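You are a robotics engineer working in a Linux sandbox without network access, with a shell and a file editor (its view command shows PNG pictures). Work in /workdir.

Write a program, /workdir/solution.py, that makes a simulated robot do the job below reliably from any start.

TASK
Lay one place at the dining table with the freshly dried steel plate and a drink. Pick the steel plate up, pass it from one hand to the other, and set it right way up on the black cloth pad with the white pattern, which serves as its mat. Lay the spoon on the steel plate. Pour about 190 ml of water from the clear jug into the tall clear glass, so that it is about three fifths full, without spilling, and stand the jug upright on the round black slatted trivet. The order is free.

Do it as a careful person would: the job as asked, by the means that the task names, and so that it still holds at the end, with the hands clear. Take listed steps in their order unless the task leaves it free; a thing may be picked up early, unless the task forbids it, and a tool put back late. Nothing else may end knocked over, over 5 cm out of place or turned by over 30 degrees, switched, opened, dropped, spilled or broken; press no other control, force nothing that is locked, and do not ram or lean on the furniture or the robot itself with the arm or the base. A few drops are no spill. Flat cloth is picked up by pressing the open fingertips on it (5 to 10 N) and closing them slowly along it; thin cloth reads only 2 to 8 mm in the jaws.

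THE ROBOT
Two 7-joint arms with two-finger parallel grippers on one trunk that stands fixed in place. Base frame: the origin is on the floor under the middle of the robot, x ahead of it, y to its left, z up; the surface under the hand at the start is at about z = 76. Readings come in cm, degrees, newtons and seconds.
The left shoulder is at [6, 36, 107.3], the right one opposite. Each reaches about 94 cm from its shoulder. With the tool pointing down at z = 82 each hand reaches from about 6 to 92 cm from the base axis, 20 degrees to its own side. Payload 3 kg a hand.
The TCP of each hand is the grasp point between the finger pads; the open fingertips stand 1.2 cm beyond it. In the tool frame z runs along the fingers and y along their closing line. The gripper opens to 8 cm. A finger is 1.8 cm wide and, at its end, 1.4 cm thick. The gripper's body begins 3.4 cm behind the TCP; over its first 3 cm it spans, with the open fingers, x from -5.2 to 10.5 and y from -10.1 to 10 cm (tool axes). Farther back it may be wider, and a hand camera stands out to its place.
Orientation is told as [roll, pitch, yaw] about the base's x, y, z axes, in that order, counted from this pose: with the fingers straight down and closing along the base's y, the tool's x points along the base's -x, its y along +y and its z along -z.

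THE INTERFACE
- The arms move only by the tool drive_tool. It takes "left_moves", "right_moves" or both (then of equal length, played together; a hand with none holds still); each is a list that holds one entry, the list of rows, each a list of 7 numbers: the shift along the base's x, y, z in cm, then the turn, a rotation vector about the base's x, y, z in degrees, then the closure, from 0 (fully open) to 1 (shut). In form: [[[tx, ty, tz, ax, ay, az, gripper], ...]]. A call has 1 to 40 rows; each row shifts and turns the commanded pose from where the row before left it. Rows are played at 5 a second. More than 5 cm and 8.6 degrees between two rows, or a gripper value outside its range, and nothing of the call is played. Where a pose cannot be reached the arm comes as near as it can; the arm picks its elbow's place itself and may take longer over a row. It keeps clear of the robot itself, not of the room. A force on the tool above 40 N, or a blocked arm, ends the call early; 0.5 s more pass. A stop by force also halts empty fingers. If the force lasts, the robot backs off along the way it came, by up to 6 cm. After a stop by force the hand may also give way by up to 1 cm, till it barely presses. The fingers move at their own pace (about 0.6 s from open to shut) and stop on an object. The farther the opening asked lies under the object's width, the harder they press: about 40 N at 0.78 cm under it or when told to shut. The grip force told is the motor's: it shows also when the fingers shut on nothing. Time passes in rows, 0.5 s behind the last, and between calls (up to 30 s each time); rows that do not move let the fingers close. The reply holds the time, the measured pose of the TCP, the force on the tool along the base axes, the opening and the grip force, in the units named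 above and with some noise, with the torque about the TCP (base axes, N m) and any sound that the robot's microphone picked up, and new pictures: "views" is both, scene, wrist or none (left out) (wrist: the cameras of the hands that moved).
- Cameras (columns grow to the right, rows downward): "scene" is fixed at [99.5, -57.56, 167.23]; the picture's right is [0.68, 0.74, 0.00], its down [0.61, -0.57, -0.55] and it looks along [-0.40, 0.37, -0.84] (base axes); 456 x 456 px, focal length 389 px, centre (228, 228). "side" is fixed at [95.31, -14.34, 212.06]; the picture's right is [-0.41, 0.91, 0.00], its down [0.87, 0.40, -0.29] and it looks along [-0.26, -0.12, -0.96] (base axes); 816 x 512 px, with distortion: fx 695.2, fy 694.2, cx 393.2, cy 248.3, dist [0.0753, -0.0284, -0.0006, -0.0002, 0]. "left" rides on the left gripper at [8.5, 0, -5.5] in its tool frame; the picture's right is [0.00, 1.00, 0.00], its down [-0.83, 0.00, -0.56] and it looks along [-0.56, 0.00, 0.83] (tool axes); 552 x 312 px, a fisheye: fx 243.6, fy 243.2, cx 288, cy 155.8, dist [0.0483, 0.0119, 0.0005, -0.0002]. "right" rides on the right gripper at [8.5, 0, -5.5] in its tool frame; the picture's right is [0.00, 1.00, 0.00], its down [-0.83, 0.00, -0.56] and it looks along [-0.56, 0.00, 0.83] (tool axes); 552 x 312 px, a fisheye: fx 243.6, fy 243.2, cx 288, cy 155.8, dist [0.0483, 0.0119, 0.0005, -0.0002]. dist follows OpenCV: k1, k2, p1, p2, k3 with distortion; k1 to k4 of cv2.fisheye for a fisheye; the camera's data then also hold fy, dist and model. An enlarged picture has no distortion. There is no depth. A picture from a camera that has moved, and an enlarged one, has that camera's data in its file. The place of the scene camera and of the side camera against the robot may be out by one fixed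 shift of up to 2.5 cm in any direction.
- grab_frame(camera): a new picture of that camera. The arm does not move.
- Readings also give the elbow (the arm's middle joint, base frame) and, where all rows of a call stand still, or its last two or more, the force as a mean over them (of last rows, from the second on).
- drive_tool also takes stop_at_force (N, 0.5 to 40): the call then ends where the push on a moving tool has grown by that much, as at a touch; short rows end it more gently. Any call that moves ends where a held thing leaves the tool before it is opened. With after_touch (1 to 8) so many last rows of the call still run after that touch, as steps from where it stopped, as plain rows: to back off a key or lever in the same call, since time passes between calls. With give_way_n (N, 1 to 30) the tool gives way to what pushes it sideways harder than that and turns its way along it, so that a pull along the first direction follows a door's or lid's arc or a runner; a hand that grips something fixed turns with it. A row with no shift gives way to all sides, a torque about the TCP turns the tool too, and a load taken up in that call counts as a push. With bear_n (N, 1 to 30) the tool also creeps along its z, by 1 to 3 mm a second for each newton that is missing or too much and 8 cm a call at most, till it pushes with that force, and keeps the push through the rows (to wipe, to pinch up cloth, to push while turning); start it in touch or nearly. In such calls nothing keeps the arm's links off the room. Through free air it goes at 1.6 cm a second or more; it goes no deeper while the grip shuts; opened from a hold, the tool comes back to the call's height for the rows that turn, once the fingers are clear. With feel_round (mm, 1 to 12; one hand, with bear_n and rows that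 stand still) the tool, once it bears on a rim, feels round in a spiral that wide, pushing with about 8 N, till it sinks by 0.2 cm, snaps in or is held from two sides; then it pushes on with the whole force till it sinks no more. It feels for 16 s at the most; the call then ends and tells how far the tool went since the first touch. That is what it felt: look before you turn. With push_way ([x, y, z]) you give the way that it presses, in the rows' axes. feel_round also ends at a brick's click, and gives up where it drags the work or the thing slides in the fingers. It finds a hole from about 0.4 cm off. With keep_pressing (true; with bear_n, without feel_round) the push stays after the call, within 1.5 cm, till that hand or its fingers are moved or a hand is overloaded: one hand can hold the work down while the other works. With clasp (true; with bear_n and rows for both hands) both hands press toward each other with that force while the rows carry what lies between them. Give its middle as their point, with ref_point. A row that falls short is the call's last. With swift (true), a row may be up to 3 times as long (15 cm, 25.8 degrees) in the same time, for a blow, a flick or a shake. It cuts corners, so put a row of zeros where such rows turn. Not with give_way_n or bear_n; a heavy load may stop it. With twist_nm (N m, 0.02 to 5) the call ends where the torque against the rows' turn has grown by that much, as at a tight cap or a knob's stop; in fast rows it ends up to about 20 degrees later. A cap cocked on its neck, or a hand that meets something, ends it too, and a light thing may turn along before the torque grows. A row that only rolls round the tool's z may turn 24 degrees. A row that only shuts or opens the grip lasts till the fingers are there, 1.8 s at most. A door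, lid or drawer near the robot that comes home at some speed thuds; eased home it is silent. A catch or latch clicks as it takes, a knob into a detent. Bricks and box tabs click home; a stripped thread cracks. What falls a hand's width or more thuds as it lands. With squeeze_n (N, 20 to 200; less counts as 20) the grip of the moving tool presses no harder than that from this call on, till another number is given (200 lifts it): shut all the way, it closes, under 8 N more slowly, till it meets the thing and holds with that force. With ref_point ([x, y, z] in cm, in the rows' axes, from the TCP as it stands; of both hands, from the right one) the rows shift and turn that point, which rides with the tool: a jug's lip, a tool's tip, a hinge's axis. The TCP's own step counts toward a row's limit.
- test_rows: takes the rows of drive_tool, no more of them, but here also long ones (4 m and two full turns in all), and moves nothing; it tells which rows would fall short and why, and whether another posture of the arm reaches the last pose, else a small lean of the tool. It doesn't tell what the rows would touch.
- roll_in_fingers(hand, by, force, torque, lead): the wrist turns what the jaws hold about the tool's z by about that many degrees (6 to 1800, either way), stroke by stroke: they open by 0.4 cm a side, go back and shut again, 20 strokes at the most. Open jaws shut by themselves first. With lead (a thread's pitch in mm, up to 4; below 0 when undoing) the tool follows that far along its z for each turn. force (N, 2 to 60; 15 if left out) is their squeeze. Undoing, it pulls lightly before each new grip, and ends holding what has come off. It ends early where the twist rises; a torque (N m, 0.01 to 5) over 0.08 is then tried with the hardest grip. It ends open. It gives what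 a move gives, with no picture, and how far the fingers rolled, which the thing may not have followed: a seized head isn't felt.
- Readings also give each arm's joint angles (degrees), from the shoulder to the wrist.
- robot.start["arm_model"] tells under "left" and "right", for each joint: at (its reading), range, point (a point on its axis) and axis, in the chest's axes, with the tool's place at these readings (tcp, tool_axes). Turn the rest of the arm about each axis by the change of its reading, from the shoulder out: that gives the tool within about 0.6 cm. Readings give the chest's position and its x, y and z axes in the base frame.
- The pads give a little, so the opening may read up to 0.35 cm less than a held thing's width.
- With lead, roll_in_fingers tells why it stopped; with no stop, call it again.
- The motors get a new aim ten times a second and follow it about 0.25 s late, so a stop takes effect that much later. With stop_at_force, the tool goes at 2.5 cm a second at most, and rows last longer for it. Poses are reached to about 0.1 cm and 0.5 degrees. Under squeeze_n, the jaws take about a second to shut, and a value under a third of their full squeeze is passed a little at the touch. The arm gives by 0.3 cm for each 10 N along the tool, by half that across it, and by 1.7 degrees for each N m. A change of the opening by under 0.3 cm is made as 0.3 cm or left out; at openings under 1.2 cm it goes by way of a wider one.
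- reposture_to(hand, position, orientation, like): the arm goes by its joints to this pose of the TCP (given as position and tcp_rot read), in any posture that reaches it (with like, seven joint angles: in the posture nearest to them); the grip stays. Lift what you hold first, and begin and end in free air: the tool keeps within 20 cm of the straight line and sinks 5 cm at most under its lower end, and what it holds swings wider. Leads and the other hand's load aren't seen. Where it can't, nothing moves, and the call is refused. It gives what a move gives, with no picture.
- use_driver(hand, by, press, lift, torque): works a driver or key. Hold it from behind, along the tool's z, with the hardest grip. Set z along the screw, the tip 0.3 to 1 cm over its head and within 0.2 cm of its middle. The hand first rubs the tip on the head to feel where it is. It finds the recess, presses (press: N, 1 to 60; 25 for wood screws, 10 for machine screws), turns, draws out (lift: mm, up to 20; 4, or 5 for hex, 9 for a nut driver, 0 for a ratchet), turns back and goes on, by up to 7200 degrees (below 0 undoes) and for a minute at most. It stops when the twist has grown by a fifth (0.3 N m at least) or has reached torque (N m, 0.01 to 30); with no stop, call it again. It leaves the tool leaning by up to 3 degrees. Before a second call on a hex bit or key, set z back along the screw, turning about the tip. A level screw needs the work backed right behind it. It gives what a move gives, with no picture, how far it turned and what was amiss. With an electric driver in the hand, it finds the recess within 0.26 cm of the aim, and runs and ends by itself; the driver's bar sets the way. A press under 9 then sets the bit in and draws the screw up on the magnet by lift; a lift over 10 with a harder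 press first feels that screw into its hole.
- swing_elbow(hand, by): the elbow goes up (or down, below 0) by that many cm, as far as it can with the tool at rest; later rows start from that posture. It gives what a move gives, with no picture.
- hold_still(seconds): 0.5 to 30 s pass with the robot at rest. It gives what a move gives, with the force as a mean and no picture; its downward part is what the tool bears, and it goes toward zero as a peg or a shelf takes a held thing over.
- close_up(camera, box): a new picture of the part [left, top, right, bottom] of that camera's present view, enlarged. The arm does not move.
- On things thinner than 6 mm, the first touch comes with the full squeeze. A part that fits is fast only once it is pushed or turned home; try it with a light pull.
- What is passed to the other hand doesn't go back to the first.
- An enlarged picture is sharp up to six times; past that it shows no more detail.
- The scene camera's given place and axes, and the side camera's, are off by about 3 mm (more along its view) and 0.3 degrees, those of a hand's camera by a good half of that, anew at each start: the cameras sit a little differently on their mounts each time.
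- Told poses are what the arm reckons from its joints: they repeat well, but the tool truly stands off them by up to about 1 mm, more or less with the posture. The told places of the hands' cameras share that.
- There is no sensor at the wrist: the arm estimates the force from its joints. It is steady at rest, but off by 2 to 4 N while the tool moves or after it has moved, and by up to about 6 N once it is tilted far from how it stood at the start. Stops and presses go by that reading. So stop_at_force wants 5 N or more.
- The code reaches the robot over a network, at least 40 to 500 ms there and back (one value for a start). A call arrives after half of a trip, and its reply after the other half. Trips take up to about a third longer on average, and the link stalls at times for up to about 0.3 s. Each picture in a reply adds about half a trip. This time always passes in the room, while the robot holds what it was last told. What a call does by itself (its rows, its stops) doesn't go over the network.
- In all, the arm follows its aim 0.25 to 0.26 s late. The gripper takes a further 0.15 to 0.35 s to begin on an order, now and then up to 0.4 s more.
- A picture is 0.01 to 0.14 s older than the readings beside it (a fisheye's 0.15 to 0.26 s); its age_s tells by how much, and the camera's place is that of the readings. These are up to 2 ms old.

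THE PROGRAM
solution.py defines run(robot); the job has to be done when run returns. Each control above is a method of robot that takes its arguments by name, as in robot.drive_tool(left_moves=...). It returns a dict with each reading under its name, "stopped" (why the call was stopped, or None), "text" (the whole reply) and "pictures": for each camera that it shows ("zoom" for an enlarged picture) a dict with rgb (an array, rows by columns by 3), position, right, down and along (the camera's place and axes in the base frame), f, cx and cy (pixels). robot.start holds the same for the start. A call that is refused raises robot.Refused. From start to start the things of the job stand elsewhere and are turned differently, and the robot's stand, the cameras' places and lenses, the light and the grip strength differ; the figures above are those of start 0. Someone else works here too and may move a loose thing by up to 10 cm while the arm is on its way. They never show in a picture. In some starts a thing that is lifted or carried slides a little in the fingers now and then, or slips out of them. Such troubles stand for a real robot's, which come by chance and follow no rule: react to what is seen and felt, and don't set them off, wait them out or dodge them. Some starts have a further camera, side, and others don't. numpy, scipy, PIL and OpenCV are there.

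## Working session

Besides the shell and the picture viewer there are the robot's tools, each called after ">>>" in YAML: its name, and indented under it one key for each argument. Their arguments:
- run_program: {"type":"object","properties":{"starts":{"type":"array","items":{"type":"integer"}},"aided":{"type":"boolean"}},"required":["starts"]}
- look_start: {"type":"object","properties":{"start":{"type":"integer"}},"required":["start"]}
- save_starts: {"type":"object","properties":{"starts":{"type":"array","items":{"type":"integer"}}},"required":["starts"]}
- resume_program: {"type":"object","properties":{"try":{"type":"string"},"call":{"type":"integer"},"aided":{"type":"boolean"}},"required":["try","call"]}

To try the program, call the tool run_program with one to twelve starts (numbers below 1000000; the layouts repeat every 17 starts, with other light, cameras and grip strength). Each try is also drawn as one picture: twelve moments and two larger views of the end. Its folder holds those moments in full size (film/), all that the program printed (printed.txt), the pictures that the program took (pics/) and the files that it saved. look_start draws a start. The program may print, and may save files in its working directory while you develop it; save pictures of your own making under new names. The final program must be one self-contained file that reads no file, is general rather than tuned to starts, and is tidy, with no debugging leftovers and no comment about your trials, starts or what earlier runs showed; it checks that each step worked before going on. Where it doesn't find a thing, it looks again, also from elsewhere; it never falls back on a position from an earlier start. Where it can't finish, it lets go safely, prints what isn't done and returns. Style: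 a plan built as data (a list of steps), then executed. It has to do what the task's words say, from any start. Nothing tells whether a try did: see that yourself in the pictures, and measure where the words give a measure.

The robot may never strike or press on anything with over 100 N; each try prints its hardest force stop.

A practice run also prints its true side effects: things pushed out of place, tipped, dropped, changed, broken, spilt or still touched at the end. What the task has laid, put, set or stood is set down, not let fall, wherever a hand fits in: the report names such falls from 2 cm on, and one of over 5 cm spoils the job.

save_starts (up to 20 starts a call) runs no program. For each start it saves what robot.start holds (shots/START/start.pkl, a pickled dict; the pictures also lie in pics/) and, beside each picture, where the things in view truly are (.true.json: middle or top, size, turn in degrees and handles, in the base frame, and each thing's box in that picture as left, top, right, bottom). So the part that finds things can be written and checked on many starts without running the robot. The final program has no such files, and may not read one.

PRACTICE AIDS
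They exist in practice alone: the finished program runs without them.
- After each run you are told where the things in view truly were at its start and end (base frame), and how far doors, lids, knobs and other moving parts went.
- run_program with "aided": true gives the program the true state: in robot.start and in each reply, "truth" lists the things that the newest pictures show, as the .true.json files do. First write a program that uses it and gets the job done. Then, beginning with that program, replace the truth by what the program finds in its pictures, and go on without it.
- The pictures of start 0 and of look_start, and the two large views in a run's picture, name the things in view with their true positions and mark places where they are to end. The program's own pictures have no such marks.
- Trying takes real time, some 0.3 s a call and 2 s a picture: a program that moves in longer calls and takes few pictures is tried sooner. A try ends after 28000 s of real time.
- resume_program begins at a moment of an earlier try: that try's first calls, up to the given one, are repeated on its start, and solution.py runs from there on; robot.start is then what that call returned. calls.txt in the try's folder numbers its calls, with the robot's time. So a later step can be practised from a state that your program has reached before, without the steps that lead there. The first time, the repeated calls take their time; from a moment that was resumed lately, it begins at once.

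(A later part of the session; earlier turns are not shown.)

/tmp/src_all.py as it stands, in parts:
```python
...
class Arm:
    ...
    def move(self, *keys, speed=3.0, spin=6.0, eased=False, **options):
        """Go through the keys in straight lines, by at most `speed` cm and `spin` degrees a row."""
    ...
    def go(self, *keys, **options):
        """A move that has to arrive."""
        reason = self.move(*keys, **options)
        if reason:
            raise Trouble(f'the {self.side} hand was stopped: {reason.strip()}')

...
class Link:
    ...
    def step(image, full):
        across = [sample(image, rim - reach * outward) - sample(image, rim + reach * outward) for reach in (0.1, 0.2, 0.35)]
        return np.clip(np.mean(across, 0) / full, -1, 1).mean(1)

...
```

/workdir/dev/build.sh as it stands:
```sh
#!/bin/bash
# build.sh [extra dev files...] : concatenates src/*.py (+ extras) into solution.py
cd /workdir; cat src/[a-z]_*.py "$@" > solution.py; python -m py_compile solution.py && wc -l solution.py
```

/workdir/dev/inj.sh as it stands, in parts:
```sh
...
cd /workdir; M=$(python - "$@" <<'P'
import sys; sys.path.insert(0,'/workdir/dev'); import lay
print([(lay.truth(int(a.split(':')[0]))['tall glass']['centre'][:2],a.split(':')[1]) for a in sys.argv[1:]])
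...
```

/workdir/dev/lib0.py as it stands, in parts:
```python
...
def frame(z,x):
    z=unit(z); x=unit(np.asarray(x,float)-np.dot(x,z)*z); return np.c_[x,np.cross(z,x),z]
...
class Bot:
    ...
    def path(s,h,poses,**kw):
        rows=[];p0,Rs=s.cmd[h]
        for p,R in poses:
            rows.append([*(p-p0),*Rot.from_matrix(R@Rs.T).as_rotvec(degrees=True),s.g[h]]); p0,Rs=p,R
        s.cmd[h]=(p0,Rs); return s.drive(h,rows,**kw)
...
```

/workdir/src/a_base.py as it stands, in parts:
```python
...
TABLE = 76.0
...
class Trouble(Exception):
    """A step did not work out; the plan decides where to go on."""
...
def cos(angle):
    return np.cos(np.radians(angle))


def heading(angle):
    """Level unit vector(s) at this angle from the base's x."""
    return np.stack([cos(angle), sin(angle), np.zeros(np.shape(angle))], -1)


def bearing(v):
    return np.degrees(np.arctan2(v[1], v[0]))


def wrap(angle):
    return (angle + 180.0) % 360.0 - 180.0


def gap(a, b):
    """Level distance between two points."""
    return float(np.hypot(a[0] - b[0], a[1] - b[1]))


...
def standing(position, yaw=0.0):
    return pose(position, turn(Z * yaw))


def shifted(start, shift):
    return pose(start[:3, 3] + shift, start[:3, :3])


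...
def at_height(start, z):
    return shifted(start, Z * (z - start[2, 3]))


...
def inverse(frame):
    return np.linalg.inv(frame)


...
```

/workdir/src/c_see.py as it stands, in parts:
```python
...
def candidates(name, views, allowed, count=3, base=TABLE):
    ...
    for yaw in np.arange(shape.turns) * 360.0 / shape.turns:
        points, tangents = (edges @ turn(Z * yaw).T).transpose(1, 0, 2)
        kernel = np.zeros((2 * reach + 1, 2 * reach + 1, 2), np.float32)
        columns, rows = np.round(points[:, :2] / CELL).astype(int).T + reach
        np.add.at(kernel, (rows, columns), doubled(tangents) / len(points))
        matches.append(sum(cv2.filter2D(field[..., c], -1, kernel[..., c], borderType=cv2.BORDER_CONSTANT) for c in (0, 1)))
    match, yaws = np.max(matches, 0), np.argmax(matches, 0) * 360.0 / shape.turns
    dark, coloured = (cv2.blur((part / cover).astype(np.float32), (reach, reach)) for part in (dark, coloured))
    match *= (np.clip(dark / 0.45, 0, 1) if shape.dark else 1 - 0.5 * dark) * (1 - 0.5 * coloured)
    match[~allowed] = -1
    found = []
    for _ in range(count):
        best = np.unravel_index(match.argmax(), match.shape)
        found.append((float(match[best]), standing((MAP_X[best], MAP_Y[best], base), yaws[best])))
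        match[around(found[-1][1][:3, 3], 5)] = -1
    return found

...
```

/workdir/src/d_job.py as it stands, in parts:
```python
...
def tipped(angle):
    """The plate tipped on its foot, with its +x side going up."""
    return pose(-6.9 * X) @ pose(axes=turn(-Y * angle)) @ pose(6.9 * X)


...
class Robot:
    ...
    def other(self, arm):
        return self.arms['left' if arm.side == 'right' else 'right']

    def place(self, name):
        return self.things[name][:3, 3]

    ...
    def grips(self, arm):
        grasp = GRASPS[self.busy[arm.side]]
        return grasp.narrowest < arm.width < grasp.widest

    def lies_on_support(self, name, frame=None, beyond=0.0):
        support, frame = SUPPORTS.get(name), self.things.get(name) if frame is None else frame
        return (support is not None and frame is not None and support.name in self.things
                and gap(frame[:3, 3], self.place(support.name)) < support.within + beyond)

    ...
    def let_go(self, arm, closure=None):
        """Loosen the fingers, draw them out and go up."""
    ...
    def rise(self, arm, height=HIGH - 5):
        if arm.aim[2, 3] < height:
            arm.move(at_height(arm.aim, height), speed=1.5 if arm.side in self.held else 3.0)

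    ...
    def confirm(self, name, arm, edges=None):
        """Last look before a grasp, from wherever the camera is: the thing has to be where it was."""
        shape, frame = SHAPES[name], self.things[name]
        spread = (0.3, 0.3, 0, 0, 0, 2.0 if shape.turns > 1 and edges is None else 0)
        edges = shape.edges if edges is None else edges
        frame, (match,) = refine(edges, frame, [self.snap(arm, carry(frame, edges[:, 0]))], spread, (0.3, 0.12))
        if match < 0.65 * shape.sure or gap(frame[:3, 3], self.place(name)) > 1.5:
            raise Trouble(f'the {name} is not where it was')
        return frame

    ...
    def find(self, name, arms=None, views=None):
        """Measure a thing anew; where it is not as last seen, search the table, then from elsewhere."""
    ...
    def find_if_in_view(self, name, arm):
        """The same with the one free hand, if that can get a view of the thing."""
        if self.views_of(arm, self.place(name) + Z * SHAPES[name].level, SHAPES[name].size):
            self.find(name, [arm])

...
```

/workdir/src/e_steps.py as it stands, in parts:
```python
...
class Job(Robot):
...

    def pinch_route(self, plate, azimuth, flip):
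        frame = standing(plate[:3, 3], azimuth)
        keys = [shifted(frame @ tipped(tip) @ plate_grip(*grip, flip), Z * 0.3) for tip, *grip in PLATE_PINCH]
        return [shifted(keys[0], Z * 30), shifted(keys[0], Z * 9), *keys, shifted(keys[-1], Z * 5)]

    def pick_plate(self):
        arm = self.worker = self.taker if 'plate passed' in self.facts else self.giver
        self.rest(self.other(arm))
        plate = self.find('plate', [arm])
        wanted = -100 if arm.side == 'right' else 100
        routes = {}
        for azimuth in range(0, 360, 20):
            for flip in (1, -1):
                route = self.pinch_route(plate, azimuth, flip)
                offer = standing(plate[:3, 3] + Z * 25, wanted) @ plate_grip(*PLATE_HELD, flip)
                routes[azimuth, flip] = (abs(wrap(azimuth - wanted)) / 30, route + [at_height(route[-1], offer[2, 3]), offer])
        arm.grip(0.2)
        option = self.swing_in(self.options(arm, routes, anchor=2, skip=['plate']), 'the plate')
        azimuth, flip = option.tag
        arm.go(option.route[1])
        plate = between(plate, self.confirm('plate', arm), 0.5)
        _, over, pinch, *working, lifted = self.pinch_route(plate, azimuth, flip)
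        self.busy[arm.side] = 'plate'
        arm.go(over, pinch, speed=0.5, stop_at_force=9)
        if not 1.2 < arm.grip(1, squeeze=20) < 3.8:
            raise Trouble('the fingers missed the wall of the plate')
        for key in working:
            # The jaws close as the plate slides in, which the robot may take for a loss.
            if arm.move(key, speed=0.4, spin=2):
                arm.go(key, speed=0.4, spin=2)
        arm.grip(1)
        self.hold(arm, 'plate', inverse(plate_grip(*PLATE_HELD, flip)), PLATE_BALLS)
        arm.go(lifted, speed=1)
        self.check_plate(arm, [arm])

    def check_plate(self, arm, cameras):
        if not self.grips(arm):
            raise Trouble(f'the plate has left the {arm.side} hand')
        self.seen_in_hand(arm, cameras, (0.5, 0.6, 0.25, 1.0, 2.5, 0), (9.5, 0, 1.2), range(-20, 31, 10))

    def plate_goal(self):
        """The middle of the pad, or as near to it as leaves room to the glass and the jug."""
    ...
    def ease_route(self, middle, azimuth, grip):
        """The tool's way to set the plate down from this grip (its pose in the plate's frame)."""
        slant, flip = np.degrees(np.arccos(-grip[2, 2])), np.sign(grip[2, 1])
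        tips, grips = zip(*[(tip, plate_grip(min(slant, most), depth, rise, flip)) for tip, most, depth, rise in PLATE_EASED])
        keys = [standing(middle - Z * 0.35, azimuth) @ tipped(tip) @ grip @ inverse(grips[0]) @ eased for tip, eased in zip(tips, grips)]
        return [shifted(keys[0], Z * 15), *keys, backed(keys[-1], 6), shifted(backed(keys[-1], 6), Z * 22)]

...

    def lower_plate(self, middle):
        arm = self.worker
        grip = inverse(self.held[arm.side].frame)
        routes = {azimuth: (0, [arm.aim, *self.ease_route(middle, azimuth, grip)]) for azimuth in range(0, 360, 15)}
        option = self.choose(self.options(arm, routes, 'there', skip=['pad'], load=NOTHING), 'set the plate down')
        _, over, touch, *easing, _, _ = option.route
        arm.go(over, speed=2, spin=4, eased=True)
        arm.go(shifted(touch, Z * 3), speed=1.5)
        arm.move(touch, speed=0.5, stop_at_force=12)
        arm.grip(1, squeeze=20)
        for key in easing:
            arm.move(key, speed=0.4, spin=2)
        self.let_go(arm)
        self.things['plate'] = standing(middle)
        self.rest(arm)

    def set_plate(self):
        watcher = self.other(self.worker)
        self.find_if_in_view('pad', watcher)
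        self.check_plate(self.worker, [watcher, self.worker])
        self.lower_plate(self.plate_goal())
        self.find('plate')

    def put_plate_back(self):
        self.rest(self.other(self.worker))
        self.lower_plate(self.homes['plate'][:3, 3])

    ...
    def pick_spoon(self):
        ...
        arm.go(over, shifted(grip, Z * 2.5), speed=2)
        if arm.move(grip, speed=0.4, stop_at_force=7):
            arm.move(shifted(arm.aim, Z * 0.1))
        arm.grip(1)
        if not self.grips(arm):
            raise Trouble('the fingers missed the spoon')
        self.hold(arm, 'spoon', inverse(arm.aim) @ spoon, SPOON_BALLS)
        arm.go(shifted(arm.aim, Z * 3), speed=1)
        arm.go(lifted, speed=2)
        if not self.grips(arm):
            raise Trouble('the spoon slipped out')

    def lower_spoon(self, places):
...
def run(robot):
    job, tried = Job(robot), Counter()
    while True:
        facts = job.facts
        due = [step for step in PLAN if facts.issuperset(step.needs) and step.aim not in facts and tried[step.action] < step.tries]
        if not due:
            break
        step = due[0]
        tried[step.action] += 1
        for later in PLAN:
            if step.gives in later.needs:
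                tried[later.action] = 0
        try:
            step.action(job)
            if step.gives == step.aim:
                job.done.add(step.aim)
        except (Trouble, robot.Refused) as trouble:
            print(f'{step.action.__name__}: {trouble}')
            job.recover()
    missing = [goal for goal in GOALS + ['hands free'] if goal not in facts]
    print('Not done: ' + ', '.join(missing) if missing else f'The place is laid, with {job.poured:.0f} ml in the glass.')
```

```bash
cd /workdir; for s in 51 32; do echo "### $s"; grep -v " water \|refine" runs/029_start$s/log.txt | cut -c1-200 | sed -n '7,90p' ; done
```

```text
### 51
[36]  measure pad 0.49 [ 48.7 -17.8  76. ] yaw 1 err [0.2 0.1] yaw 0.0 true z 76.9 tilt 0
[36] MODE AC
[36] == pick_plate t 43.1 cpu 10
[40]  measure plate 0.55 [ 53.5 -44.9  76. ] yaw 0 err [0.  0.1] yaw 0.0 true z 77.4 tilt 0
[41]   grip right 0.2 w 6.4 F 0.0 [-1.4  1.1 -0.6] z 111.8
[44]  way the plate right (260, 1) merit 11.7 of 25 [ -2.  -9. -22. 127.   5.  63. -16.]
[49]   grip right 1 w 0.0 F 12.6 [-0.7  1.8  5.2] z 78.2
[49] TROUBLE the fingers missed the wall of the plate
[51]   grip right 0.4 w 4.75 F 0.0 [-2.7 -0.4  4.1] z 78.6
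[54]   grip right 0 w 7.95 F 0.0 [-1.7  0.6  0.1] z 107.7
[54] == pick_plate t 73.1 cpu 11
[58]  measure plate 0.52 [ 60.1 -46.1  76. ] yaw 0 err [0.1 0.2] yaw 0.0 true z 77.4 tilt 0
[62]  measure plate 0.52 [ 60.1 -46.1  76. ] yaw 0 err [0.1 0.2] yaw 0.0 true z 77.4 tilt 0
[63]   grip right 0.2 w 6.37 F 0.0 [-1.7  0.3 -0.2] z 111.8
[66]  way the plate right (240, 1) merit 11.0 of 23 [ -3.  -5. -20. 123.   7.  60.   3.]
[71]   grip right 1 w 2.57 F 15.8 [-2.5  0.6  0.8] z 78.1
[75]   grip right 1 w 0.36 F 29.2 [-1.   1.1 -0.2] z 81.2
[76]   held plate right err(tool) [ 0.5  0.1 -0.2] w 0.33 tilt 16/17 yaw -120/-176.0
[78]  in hand plate True w 0.33 err [-0.2  0.   0.3] tilt 17.0/17 yaw -120/-176.0
[78] == pass_plate t 106.6 cpu 14
[82]  in hand plate True w 0.33 err [-0.1 -0.1  0.3] tilt 8.0/8 yaw -90/-145.0
[83]   held plate right err(tool) [ 0.1  0.2 -0.3] w 0.33 tilt 8/8 yaw -90/-145.0
[83]   grip left 0.3 w 5.61 F 0.1 [ 0.1 -0.3  1.1] z 120.0
[86]  way take the plate left (180, -1, 90) merit 11.0 of 7 [-26.  -3.  47. 133.  94.  67. -38.]
[90]  in hand plate True w 0.33 err [ 0.2 -0.   0.3] tilt 7.9/8 yaw -90/-145.0
[93]   grip left 1 w 0.2 F 29.1 [-3.1  0.2 -1.6] z 98.9
[94]   held plate left err(tool) [-0.1 -0.2 -0.3] w 0.2 tilt 8/8 yaw 90/-145.0
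[94]   grip right 0.4 w 4.79 F 0.0 [0.7 1.3 0.6] z 95.6
[97]   grip right 0 w 7.99 F 0.0 [1.4 1.6 0.1] z 108.1
[97] INJ A
[99] INJ A
[101] INJ A
[102] == put_plate_back t 149.7 cpu 18
[104] TROUBLE there is no free way to set the plate down
[105] == put_plate_back t 153.8 cpu 18
[105] TROUBLE there is no free way to set the plate down
[106] end t 154.9 {'name': 'tall glass', 'centre': [80.4, -32.2, 82.3], 'size': [6.8, 6.6, 12.5], 'yaw': -107.0, 'tilt': 0, 'foot_top_z': [76.0, 88.5]}
### 32
[36]  measure pad 0.48 [ 43.3 -22.8  76. ] yaw 1 err [-0.2  0.1] yaw 0.0 true z 76.9 tilt 0
[36] MODE GH
[36] == pick_plate t 49.2 cpu 10
[40]  measure plate 0.59 [ 45.8 -47.7  76. ] yaw 0 err [-0.2  0.3] yaw 0.0 true z 77.4 tilt 0
[41]   grip right 0.2 w 6.4 F 0.1 [-1.1 -0.5 -1.9] z 111.8
[44]  way the plate right (260, 1) merit 11.7 of 17 [  9. -23. -38. 136.  -7.  65. -14.]
[49]   grip right 1 w 2.5 F 18.0 [ 1.2 -0.2 -0.5] z 78.1
[53]   grip right 1 w 0.32 F 36.4 [ 1.8 -3.4 -3.9] z 81.3
[54]   held plate right err(tool) [ 0.1  0.1 -0. ] w 0.29 tilt 16/17 yaw -100/-88.0
[56]  in hand plate True w 0.29 err [-0.3  0.2  0.3] tilt 16.3/17 yaw -100/-88.0
[56] == pass_plate t 82.0 cpu 12
[59]  in hand plate True w 0.29 err [0.  0.1 0.1] tilt 7.9/7 yaw -90/-79.0
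[60]   grip left 0.3 w 5.6 F 0.1 [ 0.3  0.1 -0.2] z 120.0
[63]  way take the plate left (180, -1, 90) merit 11.0 of 6 [-27. -11.  56. 137. 104.  66. -38.]
[67]  in hand plate True w 0.29 err [-0.   0.1  0. ] tilt 7.2/7 yaw -90/-79.0
[70]   grip left 1 w 0.22 F 35.7 [ 1.5  0.5 -0.4] z 98.6
[71]   held plate left err(tool) [ 0.1 -0.1 -0.2] w 0.22 tilt 8/8 yaw 90/-79.0
[71]   grip right 0.4 w 4.83 F 0.1 [ 2.1 -1.9 -3.8] z 95.7
[74]   grip right 0 w 8.0 F 0.0 [-0.3 -1.9 -4.8] z 108.0
[74] INJ G
[80]   grip left 1 w 0.22 F 21.7 [ 2.   1.  -4.1] z 85.2
[81]   held plate left err(tool) [0.1 1.4 0. ] w 0.42 tilt 21/13 yaw 45/-123.0
[82]   held plate left err(tool) [0.  3.3 0.5] w 0.77 tilt 27/7 yaw 45/-124.0
[83]   held plate left err(tool) [0.1 5.1 1.4] w 1.22 tilt 34/3 yaw 45/-124.0
[84]   grip left 0.4 w 4.74 F 0.3 [ 2.9  1.9 -2.4] z 81.3
[87]   grip left 0 w 7.94 F 0.0 [ 0.  -0.4 -2.3] z 108.1
[93]  measure plate 0.45 [ 42.9 -16.9  77.8] yaw 0 err [-0.3 -0.1] yaw 0.0 true z 78.8 tilt 7
[93] == pick_plate t 154.4 cpu 17
[99]  measure plate 0.49 [ 43.3 -17.   77.8] yaw 0 err [ 0.1 -0.2] yaw 0.0 true z 78.8 tilt 7
[100]   grip left 0.2 w 6.34 F 0.1 [-0.1 -0.2  0.6] z 111.8
[103]  way the plate left (100, -1) merit 9.2 of 29 [-46. -45.  78. 116.  52.  76.  26.]
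[108]   text drive_tool ['stopped in row 2 (left hand): the held thing left the tool; the commanded pose is now the measured one']
[108]   grip left 1 w 1.18 F 0.1 [1.4 0.3 0.1] z 79.8
[108] TROUBLE the fingers missed the wall of the plate
[110]   grip left 0.4 w 4.83 F 0.1 [1.9 0.4 0.7] z 79.8
[113]   grip left 0 w 8.0 F 0.0 [ 1.8  0.5 -2.2] z 108.0
[113] == pick_plate t 187.0 cpu 18
[117]  measure plate 0.46 [ 42.8 -17.6  77.8] yaw 0 err [ 0.1 -0.4] yaw 0.0 true z 78.8 tilt 12
[118]   grip left 0.2 w 6.4 F 0.1 [ 1.3 -0.1 -0.1] z 111.9
[121]  way the plate left (80, -1) merit 7.9 of 28 [-56. -43.  84. 110.  51.  79.   5.]
[126]   grip left 1 w 0.0 F 21.1 [ 0.3 -0.1  1. ] z 79.8
[126] TROUBLE the fingers missed the wall of the plate
[128]   grip left 0.4 w 4.83 F 0.1 [ 0.4 -0.1  1. ] z 79.8
[131]   grip left 0 w 8.0 F 0.1 [ 1.3 -1.   0.3] z 108.0
[131] == pick_plate t 217.5 cpu 18
[135]  measure plate 0.46 [ 42.9 -17.6  77.8] yaw 0 err [ 0.2 -0.4] yaw 0.0 true z 78.8 tilt 12
[136]   grip left 0.2 w 6.4 F 0.1 [ 1.5  1.6 -0.8] z 111.8
[139]  way the plate left (100, 1) merit 7.6 of 28 [-40.  31.  99. 118. -31.  63. -97.]
[142] TROUBLE the plate is not where it was
[144] == pick_plate t 235.1 cpu 19
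[148]  measure plate 0.45 [ 42.8 -17.6  77.8] yaw 0 err [ 0.1 -0.4] yaw 0.0 true z 78.8 tilt 12
[149]   grip left 0.2 w 6.4 F 0.0 [ 1.2  0.4 -0.4] z 111.9
[152]  way the plate left (80, 1) merit 7.1 of 16 [ -34.   26.   90.  112.  -23.   63. -126.]
[157]   grip left 1 w 0.0 F 12.9 [1.8 0.2 0.3] z 79.8
[157] TROUBLE the fingers missed the wall of the plate
[159]   grip left 0.4 w 4.83 F 0.1 [1.8 0.2 0.3] z 79.8
[162]   grip left 0 w 8.0 F 0.1 [ 2.3 -0.2  1.2] z 108.0
[162] == pick_plate t 269.2 cpu 20
[166]  measure plate 0.46 [ 42.9 -17.6  77.8] yaw 0 err [ 0.2 -0.4] yaw 0.0 true z 78.8 tilt 12
[167]   grip left 0.2 w 6.4 F 0.0 [-0.5 -0.2 -0.8] z 111.9
[170]  way the plate left (120, 1) merit 7.1 of 16 [-39.  32. 104. 121. -36.  63. -70.]
[173] TROUBLE the plate is not where it was
[175] == pick_jug t 288.4 cpu 20
[179]  measure glass 0.61 [ 58.  -28.9  76. ] yaw 0 err [-0.3  0.1] yaw 0.0 true z 82.3 tilt 0
[183]  measure trivet 0.61 [ 73.6 -21.   76. ] yaw 0 err [-0.4  0. ] yaw 0.0 true z 76.9 tilt 0
[187]  measure jug 0.60 [ 72.6 -54.9  76. ] yaw -95 err [-0.4  0.3] yaw -5.2 true z 86.5 tilt 0
[194]  way turn the jug right -120 merit 8.8 of 2 [ -22.   30.    0.   71.   -0.   79. -106.]
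[195]   grip right 0.35 w 5.18 F 0.1 [ 1.6 -0.1 -0.5] z 110.5
[199]   grip right 1 w 2.21 F 36.6 [ 1.7 -1.1 -0.6] z 94.6
[201]   grip right 0.35 w 5.22 F 0.1 [ 0.8 -1.6 -2.3] z 94.5
[204]   grip right 0 w 8.0 F 0.1 [ 1.2 -1.8 -1.2] z 108.1
[208]  measure jug 0.60 [ 72.2 -54.4  76. ] yaw 149 err [-0.3  0.1] yaw 2.2 true z 86.5 tilt 0
[213]  way the jug's handle right (0, -1, 24) merit 77.6 of 1 [-31.  12. -11. 117.  90.  94. -40.]
[214]   grip right 0.75 w 1.95 F 0.1 [ 2.3 -5.1 -5.2] z 112.8
[222]   grip right 0 w 6.34 F 0.1 [ 1.4 -6.1 -4.2] z 88.8
[223]   held jug right err(tool) [-0.2 -0.2 -0. ] w 6.66 tilt 5/4 yaw 152/146.0
[224] == pour t 392.9 cpu 29
[228]  measure glass 0.66 [ 58.4 -29.1  76. ] yaw 0 err [ 0.1 -0.1] yaw 0.0 true z 82.3 tilt 0
[239]  way watch the glass left (280, 60, 36, -60) merit 25.4 of 106 [-17.  35.  54. 105.  32.  45. -24.]
[244]  in hand jug True w 6.66 err [ 0.4 -0.2  0. ] tilt 42.3/43 yaw -152/-159.0
[318] INJ H
[321] INJ H
[324] INJ H
[327] == put_jug_back t 529.7 cpu 32
```

View /workdir/runs/029_start32/film.png

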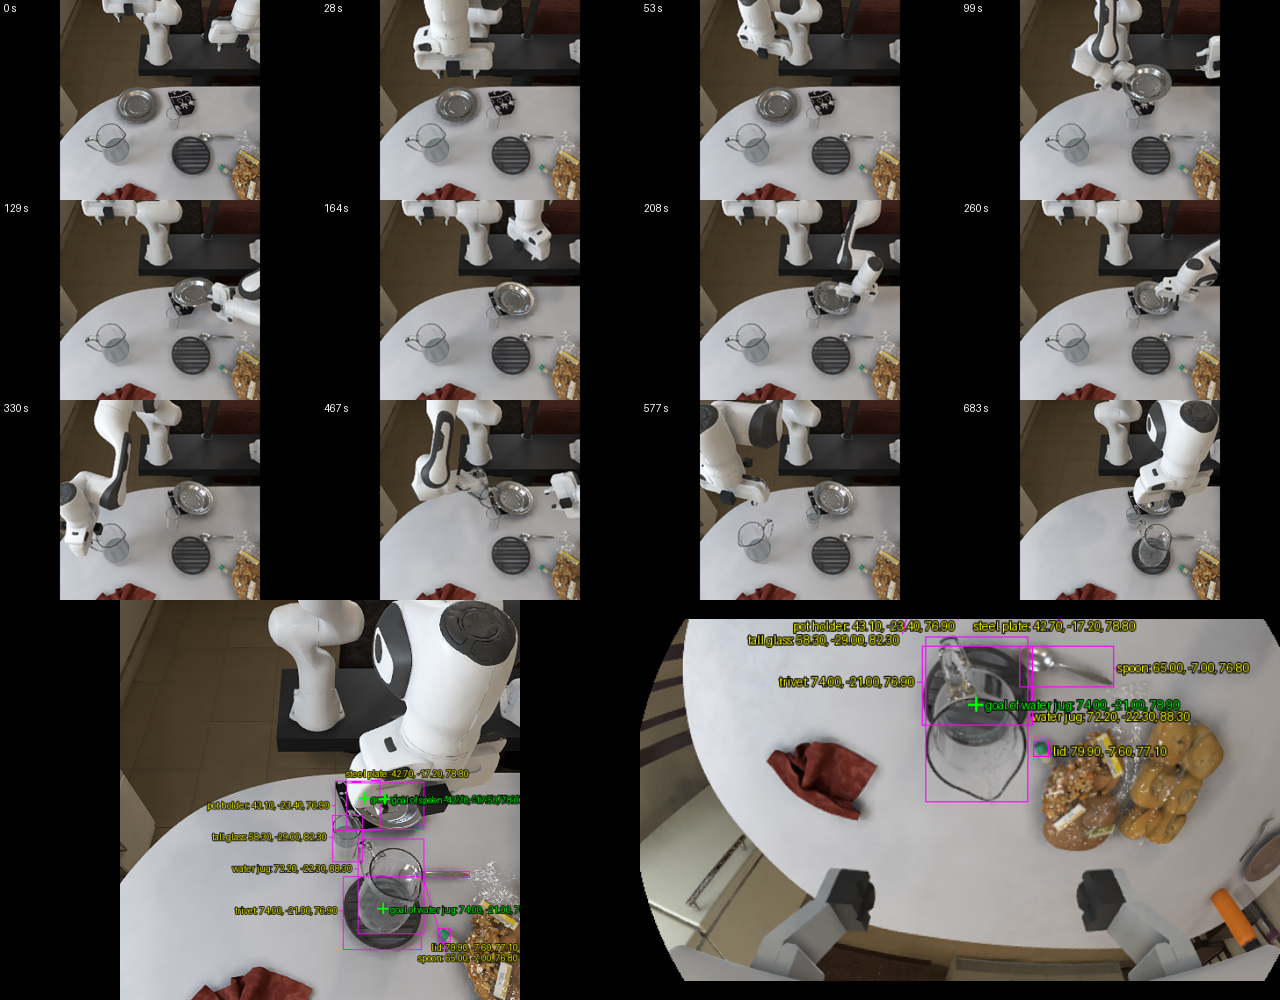

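```bash
cd /workdir; for s in 28; do echo "### $s"; grep -v " water \|refine" runs/029_start$s/log.txt | cut -c1-200 | sed -n '22,100p' ; done;  grep -v " water \|refine" runs/029_start40/log.txt | cut -c1-200 | sed -n '16,85p'
```

```text
### 28
[67]  in hand plate True w 0.33 err [ 0.3 -0.  -0.1] tilt 7.8/8 yaw -90/-12.0
[68]   held plate right err(tool) [-0.2 -0.   0. ] w 0.33 tilt 8/8 yaw -90/-12.0
[70]   grip left 1 w 0.21 F 30.8 [ 0.5 -4.2  3.7] z 98.8
[71]   held plate left err(tool) [-0.3 -0.1 -0. ] w 0.21 tilt 8/8 yaw 90/-12.0
[71]   grip right 0.4 w 4.77 F 0.0 [-0.   0.1 -1.8] z 95.8
[74]   grip right 0 w 7.98 F 0.1 [-1.4  0.1  0.8] z 108.0
[74] INJ F
[76]   held plate left err(tool) [ 2.4 -8.5 -5.3] w 4.02 tilt 8/12 yaw 90/52.0
[76]   grip left 0.5 w 4.02 F 0.0 [-0.2 -2.   0.6] z 90.7
[77]   held plate left err(tool) [ 2.4 -8.4 -7.3] w 4.02 tilt 8/12 yaw 90/52.0
[78]   grip left 1 w 0.0 F 23.1 [ 0.6 -0.7  2.9] z 91.2
[78] == set_plate t 125.1 cpu 16
[82]  measure pad 0.12 [34.6 -4.6 76. ] yaw 34 err [-8.8  3.6] yaw 0.0 true z 76.9 tilt 0
[102]  measure pad 0.19 [ 94.9 -26.8  76. ] yaw 62 err [ 51.5 -18.6] yaw 0.0 true z 76.9 tilt 0
[106]  measure pad 0.20 [ 96.4 -28.7  76. ] yaw 149 err [ 53.  -20.5] yaw 0.0 true z 76.9 tilt 0
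[110]  measure pad 0.21 [84.8 -0.9 76. ] yaw -7 err [41.4  7.3] yaw 0.0 true z 76.9 tilt 0
[126]  measure pad 0.15 [83.7 -0.6 76. ] yaw -8 err [40.3  7.6] yaw 0.0 true z 76.9 tilt 0
[130]  measure pad 0.19 [ 93.  -32.7  76. ] yaw 85 err [ 49.6 -24.5] yaw 0.0 true z 76.9 tilt 0
[134]  measure pad 0.21 [ 93.  -38.6  76. ] yaw 138 err [ 49.6 -30.4] yaw 0.0 true z 76.9 tilt 0
[134] TROUBLE the pad was not found
[136]   grip left 0.4 w 4.8 F 0.0 [ 0.4 -3.7  1. ] z 91.2
[139]   grip left 0 w 8.01 F 0.1 [ 2.3 -2.9  0.8] z 108.0
[139] == pick_spoon t 220.1 cpu 33
[143]  measure spoon 0.42 [65.1  7.7 76. ] yaw -90 err [ 0.1 -0.3] yaw -0.1 true z 76.8 tilt 0
[146]   grip right 0.6 w 3.24 F 0.1 [ 0.6 -0.7  0.3] z 116.3
[149]  way the spoon right (1, 0) merit 11.4 of 25 [ 45.  38. -13.  67.   8.  76. -57.]
[152]  measure spoon 0.43 [65.   7.7 76. ] yaw -90 err [-0.  -0.3] yaw 0.1 true z 76.8 tilt 0
[155]   grip right 1 w 0.72 F 31.4 [-0.9  0.8  1.3] z 77.2
[156]   held spoon right err(tool) [ 0.2 -0.   0. ] w 0.72 tilt 0/1 yaw -90/-90.0
[157] == lay_spoon t 254.4 cpu 37
[161]  measure plate 0.29 [48.1 -9.9 77.8] yaw 0 err [-1.2  1.5] yaw 0.0 true z 78.8 tilt 12
[161] TROUBLE the plate is off the pad
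[163] == put_spoon_back t 262.6 cpu 37
[168]   text drive_tool ["stopped in row 13 (right hand): the force on the tool changed by as much as was asked; the commanded pose now lies on the row's line, as far along as the tool got"]
[169]   grip right 0.65 w 2.82 F 0.1 [-0.  -0.4 -0.4] z 77.2
[172]   grip right 0 w 7.98 F 0.0 [-0.7 -1.6  0.1] z 108.0
[172] == pick_plate t 282.2 cpu 37
[178]  measure plate 0.46 [ 49.3 -11.7  77.8] yaw 0 err [-0.  -0.3] yaw 0.0 true z 78.8 tilt 12
[179]   grip left 0.2 w 6.39 F 0.1 [ 0.4 -0.2 -0.7] z 111.9
[182]  way the plate left (100, -1) merit 6.9 of 19 [-55. -43.  79. 115.  51.  76.  18.]
[187]   grip left 1 w 1.89 F 17.1 [-0.3 -1.4  3.8] z 80.1
[191]   grip left 1 w 0.54 F 31.2 [ 0.4  0.  -1.2] z 83.2
[192]   held plate left err(tool) [-0.5  0.9  0.7] w 0.54 tilt 16/9 yaw 100/51.0
[194]  in hand plate True w 0.54 err [ 0.1 -0.   0.2] tilt 9.0/9 yaw 100/51.0
[194] == set_plate t 318.7 cpu 39
[195]   held plate left err(tool) [-0.1 -0.2 -0.1] w 0.54 tilt 9/9 yaw 100/51.0
[198]  measure pad 0.10 [34.2 -3.2 76. ] yaw 70 err [-8.5  3.5] yaw 0.0 true z 76.9 tilt 0
[218]  measure pad 0.20 [ 96.5 -29.1  76. ] yaw 146 err [ 53.8 -22.4] yaw 0.0 true z 76.9 tilt 0
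[222]  measure pad 0.28 [ 94.1 -30.   76. ] yaw -20 err [ 51.4 -23.3] yaw 0.0 true z 76.9 tilt 0
[226]  measure pad 0.21 [84.7 -0.8 76. ] yaw -7 err [42.   5.9] yaw 0.0 true z 76.9 tilt 0
[246]  measure pad 0.20 [ 96.1 -29.4  76. ] yaw 147 err [ 53.4 -22.7] yaw 0.0 true z 76.9 tilt 0
[250]  measure pad 0.20 [84.5 -0.8 76. ] yaw -6 err [41.8  5.9] yaw 0.0 true z 76.9 tilt 0
[254]  measure pad 0.32 [ 90.7 -39.   76. ] yaw -55 err [ 48.  -32.3] yaw 0.0 true z 76.9 tilt 0
[254] TROUBLE the pad was not found
[256] == set_plate t 420.4 cpu 56
[260]  measure pad 0.46 [42.9 -7.1 76. ] yaw 4 err [ 0.2 -0.4] yaw 0.0 true z 76.9 tilt 0
[264]  in hand plate True w 0.54 err [ 0.1 -0.3  0. ] tilt 8.4/9 yaw 100/51.0
[268]   grip left 1 w 0.54 F 18.9 [-0.7 -1.3 -1.2] z 84.3
[272]   grip left 0.4 w 4.8 F 0.0 [ 0.3 -1.9  0.5] z 80.8
[275]   grip left 0 w 8.01 F 0.1 [-0.2 -1.3  0. ] z 108.0
[281]  measure plate 0.55 [42.8 -7.4 77.8] yaw 0 err [-0.1 -0.2] yaw 0.0 true z 79.2 tilt 1
[281] == pick_spoon t 462.7 cpu 60
[285]  measure spoon 0.47 [64.9  7.5 76. ] yaw -90 err [-0.3 -0.3] yaw 0.2 true z 76.8 tilt 0
[286]   grip right 0.6 w 3.18 F 0.1 [-0.3 -1.9 -1.3] z 113.2
[289]  way the spoon right (1, 0) merit 11.6 of 14 [ 23.  38.  20.  69. -12.  76. -48.]
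[292]  measure spoon 0.45 [65.1  7.6 76. ] yaw -90 err [-0.1 -0.2] yaw 0.3 true z 76.8 tilt 0
[295]   grip right 1 w 0.72 F 31.1 [ 1.4 -1.2 -0.7] z 77.2
[297] == lay_spoon t 490.5 cpu 64
[301]  measure plate 0.61 [43.1 -7.2 77.8] yaw 0 err [ 0.2 -0. ] yaw 0.0 true z 79.2 tilt 1
[306]   text drive_tool ["stopped in row 13 (right hand): the force on the tool changed by as much as was asked; the commanded pose now lies on the row's line, as far along as the tool got"]
[307]   grip right 0.65 w 2.76 F 0.1 [ 1.4 -1.   0.2] z 80.2
[310]   grip right 0 w 8.01 F 0.0 [ 0.7 -0.9 -0.6] z 108.0
[312] == pick_jug t 518.6 cpu 65
[316]  measure glass 0.63 [ 65. -21.  76.] yaw 0 err [-0.2 -0.1] yaw 0.0 true z 82.3 tilt 0
[320]  measure trivet 0.71 [85.4 -8.2 76. ] yaw 0 err [-0.2 -0.2] yaw 0.0 true z 76.9 tilt 0
[324]  measure jug 0.67 [ 72.7 -40.1  76. ] yaw -92 err [-0.3  0.1] yaw -1.8 true z 86.5 tilt 0
[329]  way turn the jug right -45 merit 10.3 of 3 [-24.  23.  18.  83.  -7.  75. -94.]
[330]   grip right 0.35 w 5.19 F 0.0 [-0.1 -1.4 -0.6] z 110.5
[334]   grip right 1 w 2.19 F 31.2 [ 0.3 -2.5 -0.6] z 94.5
[56]  in hand plate True w 0.34 err [ 0.  -0.1  0.4] tilt 11.1/12 yaw -100/-89.0
[56] INJ B
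[57]   held plate right err(tool) [-0.   0.1 -0.4] w 0.34 tilt 11/12 yaw -100/-89.0
[58] INJ B
[60] INJ B
[62] INJ B
[64] == put_plate_back t 102.4 cpu 13
[68]   grip right 1 w 0.37 F 21.4 [-0.2 -0.   0.9] z 82.1
[71]   text drive_tool ['stopped in row 3 (right hand): the force on the tool passed its limit at 40 N (the readings are from after the stop); the commanded pose is now the measured one']
[72]   grip right 0.4 w 4.49 F 0.0 [-6.3  6.8 10.9] z 79.2
[75]   grip right 0 w 7.96 F 0.1 [ 0.1  0.3 -0.8] z 108.0
[77] == pick_plate t 130.0 cpu 13
[81]  measure plate 0.54 [ 41.3 -48.4  76. ] yaw 0 err [-0.   0.2] yaw 0.0 true z 77.4 tilt 0
[82]   grip right 0.2 w 6.36 F 0.1 [-1.1 -0.6 -1. ] z 111.8
[85]  way the plate right (280, 1) merit 11.0 of 15 [-40. -17.   6. 135.   8.  68. -48.]
[90]   grip right 1 w 2.48 F 19.4 [-0.5 -0.4  1.3] z 78.0
[94]   grip right 1 w 0.34 F 35.1 [ 0.5 -0.3 -1.8] z 81.2
[97]  in hand plate True w 0.31 err [0.3 0.1 0.3] tilt 16.0/17 yaw -80/-46.0
[97] == pass_plate t 163.7 cpu 15
[100]  in hand plate True w 0.31 err [ 0.1 -0.2  0.3] tilt 7.7/7 yaw -90/-56.0
[101]   grip left 0.3 w 5.61 F 0.0 [ 1.9  1.1 -0.6] z 120.0
[104]  way take the plate left (180, -1, 90) merit 11.0 of 6 [-18. -22.  50. 146. 110.  69. -38.]
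[108]  in hand plate True w 0.31 err [-0.2 -0.1  0.1] tilt 6.6/7 yaw -90/-56.0
[111]   grip left 1 w 0.2 F 34.4 [-0.2  1.5  2.2] z 98.4
[112]   held plate left err(tool) [ 0.3 -0.   0.1] w 0.2 tilt 7/7 yaw 90/-56.0
[112]   grip right 0.4 w 4.76 F 0.1 [-1.7 -0.7 -0.3] z 95.5
[115]   grip right 0 w 7.96 F 0.1 [-1.4  1.6 -0.1] z 108.0
[115] == set_plate t 204.5 cpu 19
[119]  measure pad 0.41 [ 39.  -22.7  76. ] yaw 1 err [0.5 0.2] yaw 0.0 true z 76.9 tilt 0
[123]  in hand plate True w 0.2 err [ 0.5 -0.1 -0.2] tilt 7.7/7 yaw 90/-56.0
[124]   held plate left err(tool) [-0.6  0.3  0. ] w 0.2 tilt 18/17 yaw 90/-55.0
[127]   grip left 1 w 0.2 F 21.3 [-0.2  0.2 -0. ] z 85.2
[128]   held plate left err(tool) [-0.6  1.3  0.2] w 0.37 tilt 22/15 yaw 90/-55.0
[129]   held plate left err(tool) [-0.5  3.4  0.7] w 0.75 tilt 27/9 yaw 90/-56.0
[130]   held plate left err(tool) [-0.6  5.3  1.6] w 1.16 tilt 35/4 yaw 90/-56.0
[131]   grip left 0.4 w 4.83 F 0.0 [-0.5  0.6  1.5] z 81.1
[134]   grip left 0 w 7.99 F 0.1 [-0.8  1.1  1. ] z 108.0
[140]  measure plate 0.51 [ 38.2 -22.5  77.8] yaw 0 err [-0.1  0.2] yaw 0.0 true z 79.2 tilt 1
[140] == pick_spoon t 250.9 cpu 24
[144]  measure spoon 0.43 [59.8 -7.  76. ] yaw -91 err [-0.2  0. ] yaw -0.5 true z 76.8 tilt 0
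[145]   grip right 0.6 w 3.26 F 0.2 [-1.1 -0.1 -0.6] z 111.8
[148]  way the spoon right (1, 30) merit 9.0 of 19 [ 33.  12.  -5. 106.   1.  63. -62.]
[151]  measure spoon 0.42 [59.9 -7.2 76. ] yaw -90 err [-0.1 -0.2] yaw -0.0 true z 76.8 tilt 0
[154]   grip right 1 w 0.71 F 35.1 [-0.2  1.5 -0.1] z 77.3
[155]   held spoon right err(tool) [0.2 0.  0. ] w 0.71 tilt 0/1 yaw -90/-90.0
[156] INJ D
[158]   held spoon right err(tool) [  0.2   0.1 -10. ] w 4.01 tilt 0/0 yaw -90/-90.0
[158]   text drive_tool ['heard: thud']
[158]   grip right 0.5 w 4.01 F 0.0 [-0.9  0.1  0.3] z 87.3
[159]   grip right 1 w 0.0 F 25.9 [-0.8  0.   0.4] z 87.3
[159] == lay_spoon t 286.4 cpu 28
[163]  measure plate 0.57 [ 37.9 -22.2  77.8] yaw 0 err [-0.4  0.5] yaw 0.0 true z 79.2 tilt 1
[166]   held spoon right err(tool) [-30.8   2.2 -15.2] w 0.0 tilt 7/0 yaw 30/-90.0
[167]   held spoon right err(tool) [-29.1   2.2  -1.7] w 0.0 tilt 8/0 yaw 30/-90.0
[168]   held spoon right err(tool) [-28.7   2.2   1.5] w 0.0 tilt 7/0 yaw 30/-90.0
[169]   grip right 0.65 w 2.79 F 0.1 [-1.2 -1.2  0.3] z 79.5
[172]   grip right 0 w 7.96 F 0.1 [-0.1 -0.1 -1.8] z 108.0
[178]  measure spoon 0.21 [ 40.1 -33.5  79. ] yaw -2 err [-19.9 -26.5] yaw 87.9 true z 76.8 tilt 0
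[198]  measure spoon 0.43 [59.7 -7.  76. ] yaw -90 err [-0.3 -0. ] yaw 0.0 true z 76.8 tilt 0
[198] == pick_spoon t 355.7 cpu 35
[202]  measure spoon 0.44 [59.7 -7.  76. ] yaw -90 err [-0.3 -0. ] yaw -0.0 true z 76.8 tilt 0
[205]   grip left 0.6 w 3.2 F 0.1 [ 1.6  1.  -1.3] z 111.9
[208]  way the spoon left (-1, 90) merit 9.5 of 9 [ -4.  39.  58.  83. -34.  76. -33.]
[211]  measure spoon 0.42 [59.8 -6.8 76. ] yaw -90 err [-0.2  0.2] yaw -0.2 true z 76.8 tilt 0
[214]   grip left 1 w 0.75 F 35.0 [2.3 0.5 0.2] z 77.3
[215]   held spoon left err(tool) [ 0.1 -0.   0. ] w 0.75 tilt 0/1 yaw -90/-89.0
[216] == lay_spoon t 389.3 cpu 39
[220]  measure plate 0.51 [ 38.2 -22.5  77.8] yaw 0 err [-0.1  0.2] yaw 0.0 true z 79.2 tilt 1
[226]   text drive_tool ["stopped in row 13 (left hand): the force on the tool changed by as much as was asked; the commanded pose now lies on the row's line, as far along as the tool got"]
[227]   grip left 0.65 w 2.82 F 0.0 [ 0.8 -0.3  0.3] z 80.3
```

```bash
cd /workdir; cp -r src src_bak2; cat > /tmp/e1.py <<'EOF'
import sys; sys.path.insert(0,'/workdir/dev'); from ed import *
sub(c,"match *= (np.clip(dark / 0.45, 0, 1) if shape.dark else 1 - 0.5 * dark) * (1 - 0.5 * coloured)",
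      "match *= np.clip(dark / 0.45, 0, 1) * (1 - coloured) if shape.dark else (1 - 0.5 * dark) * (1 - 0.5 * coloured)")
sub(d,'''    def lies_on_support(self''','''    def check_holds(self):
        for side, held in self.held.items():
            if not self.grips(self.arms[side]):
                raise Trouble(f'the {held.name} has left the {side} hand')

    def lies_on_support(self''')
sub(d,'''        spread = (0.3, 0.3, 0, 0, 0, 2.0 if shape.turns > 1 and edges is None else 0)
''','''        lean = 2.0 if frame[2, 2] < cos(3) else 0
        spread = (0.3, 0.3, lean / 10, lean, lean, 2.0 if shape.turns > 1 and edges is None else 0)
''')
sub(e,'''        frame = standing(plate[:3, 3], azimuth)
        keys = [shifted(frame @''','''        frame = plate @ standing((0, 0, 0), azimuth)
        keys = [shifted(frame @''')
sub(e,'''    def pinch_route(self, plate''','''    def leaning(self, plate):
        """A plate that lies partly on the pad leans from there down to the table."""
        if not 4.5 < gap(plate[:3, 3], self.place('pad')) < 14:
            return plate
        uphill = bearing(self.place('pad') - plate[:3, 3])
        return standing((*plate[:2, 3], TABLE), uphill) @ tipped(10) @ standing((0, 0, 0), -uphill)

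    def pinch_route(self, plate''')
sub(e,"        plate = self.find('plate', [arm])\n","        plate = self.things['plate'] = self.leaning(self.find('plate', [arm]))\n")
sub(e,'''                routes[azimuth, flip] = (abs(wrap(azimuth - wanted)) / 30, route + [at_height(route[-1], offer[2, 3]), offer])
''','''                cost = abs(wrap(azimuth - wanted)) / 30 + max(0, -30 * plate[2, :3] @ heading(azimuth))
                routes[azimuth, flip] = (cost, route + [at_height(route[-1], offer[2, 3]), offer])
''')
sub(e,'''        if not self.grips(arm):
            raise Trouble(f'the plate has left the {arm.side} hand')
''','''        self.check_holds()
''')
sub(e,'''        arm.go(lifted, speed=2)
        if not self.grips(arm):
            raise Trouble('the spoon slipped out')
''','''        arm.go(lifted, speed=2)
''')
sub(e,'''    def lower_plate(self, middle):
        arm = self.worker
        grip = inverse(self.held[arm.side].frame)
        routes = {azimuth: (0, [arm.aim, *self.ease_route(middle, azimuth, grip)]) for azimuth in range(0, 360, 15)}
''','''    def lower_plate(self, *middles):
        """Set the plate down at the first of these places that is in reach."""
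        arm = self.worker
        grip = inverse(self.held[arm.side].frame)
        routes = {(n, azimuth): (10 * n, [arm.aim, *self.ease_route(middle, azimuth, grip)])
                  for n, middle in enumerate(middles) for azimuth in range(0, 360, 15)}
''')
sub(e,'''        for key in easing:
            arm.move(key, speed=0.4, spin=2)
        self.let_go(arm)
        self.things['plate'] = standing(middle)
''','''        arm.move(*easing, speed=0.4, spin=2, stop_at_force=20)
        self.let_go(arm)
        self.things['plate'] = standing(middles[option.tag[0]])
''')
sub(e,'''        watcher = self.other(self.worker)
        self.find_if_in_view('pad', watcher)
''','''        watcher = self.other(self.worker)
        self.rise(self.worker, TABLE + 21)
        self.find_if_in_view('pad', watcher)
''')
sub(e,"self.lower_plate(self.homes['plate'][:3, 3])","self.lower_plate(self.homes['plate'][:3, 3], self.plate_goal())")
sub(e,'''        try:
            step.action(job)
''','''        try:
            job.check_holds()
            step.action(job)
''')
EOF
python /tmp/e1.py; dev/build.sh; grep -n "grip left 1 w" runs/028*/log.txt | head -20; grep -n "held thing left" runs/02[6-9]*/log.txt | head
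```

```text
1608 solution.py
runs/028_start18/log.txt:42:[70]   grip left 1 w 0.23 F 44.3 [ 8.2  0.8 -1.2] z 98.5
runs/028_start18/log.txt:56:[86]   grip left 1 w 0.23 F 21.7 [ 3.2 -1.2 -1.5] z 85.1
runs/028_start19/log.txt:41:[70]   grip left 1 w 0.2 F 29.4 [ 1.6  1.1 -2.1] z 98.8
runs/028_start19/log.txt:54:[86]   grip left 1 w 0.2 F 17.4 [ 0.8 -0.8 -2. ] z 85.1
runs/028_start20/log.txt:41:[70]   grip left 1 w 0.22 F 30.9 [-1.3 -1.7  4.5] z 98.8
runs/028_start20/log.txt:54:[86]   grip left 1 w 0.22 F 18.4 [ 0.8 -2.5  3. ] z 85.2
runs/028_start21/log.txt:40:[70]   grip left 1 w 0.22 F 31.0 [ 0.   0.6 -1.8] z 98.7
runs/028_start21/log.txt:53:[86]   grip left 1 w 0.22 F 18.7 [-0.3 -1.4 -1.9] z 85.1
runs/028_start22/log.txt:41:[70]   grip left 1 w 0.23 F 43.6 [-3.4  2.5 -1.8] z 98.7
runs/028_start22/log.txt:55:[86]   grip left 1 w 0.23 F 21.5 [-0.1  0.3 -0.9] z 85.4
runs/028_start24/log.txt:41:[70]   grip left 1 w 0.22 F 37.1 [ 1.4  0.8 -0.1] z 98.7
runs/028_start24/log.txt:55:[86]   grip left 1 w 0.22 F 18.8 [ 0.8 -0.8 -1.7] z 85.3
runs/028_start26/log.txt:41:[70]   grip left 1 w 0.23 F 41.1 [-0.3  0.5  3.5] z 98.7
runs/028_start26/log.txt:55:[86]   grip left 1 w 0.23 F 20.2 [-1.4 -0.4 -0.5] z 85.5
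runs/028_start27/log.txt:41:[70]   grip left 1 w 0.21 F 36.1 [-1.7  1.7  2.3] z 98.7
runs/028_start27/log.txt:55:[86]   grip left 1 w 0.21 F 22.1 [-0.2 -0.3  0.2] z 85.2
runs/026_start6/log.txt:48:[114]   text drive_tool ['stopped in row 3 (right hand): the held thing left the tool; the commanded pose is now the measured one']
runs/026_start6/log.txt:49:[114] TROUBLE the right hand was stopped: stopped in row 3 (right hand): the held thing left the tool; the commanded pose is now the measured one
runs/026_start7/log.txt:48:[114]   text drive_tool ['stopped in row 3 (right hand): the held thing left the tool; the commanded pose is now the measured one']
runs/026_start7/log.txt:49:[114] TROUBLE the right hand was stopped: stopped in row 3 (right hand): the held thing left the tool; the commanded pose is now the measured one
runs/027_start15/log.txt:71:[115]   text drive_tool ['stopped in row 4 (right hand): the held thing left the tool; the commanded pose is now the measured one']
runs/027_start15/log.txt:72:[115] TROUBLE the right hand was stopped: stopped in row 4 (right hand): the held thing left the tool; the commanded pose is now the measured one
runs/029_start32/log.txt:58:[108]   text drive_tool ['stopped in row 2 (left hand): the held thing left the tool; the commanded pose is now the measured one']
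```

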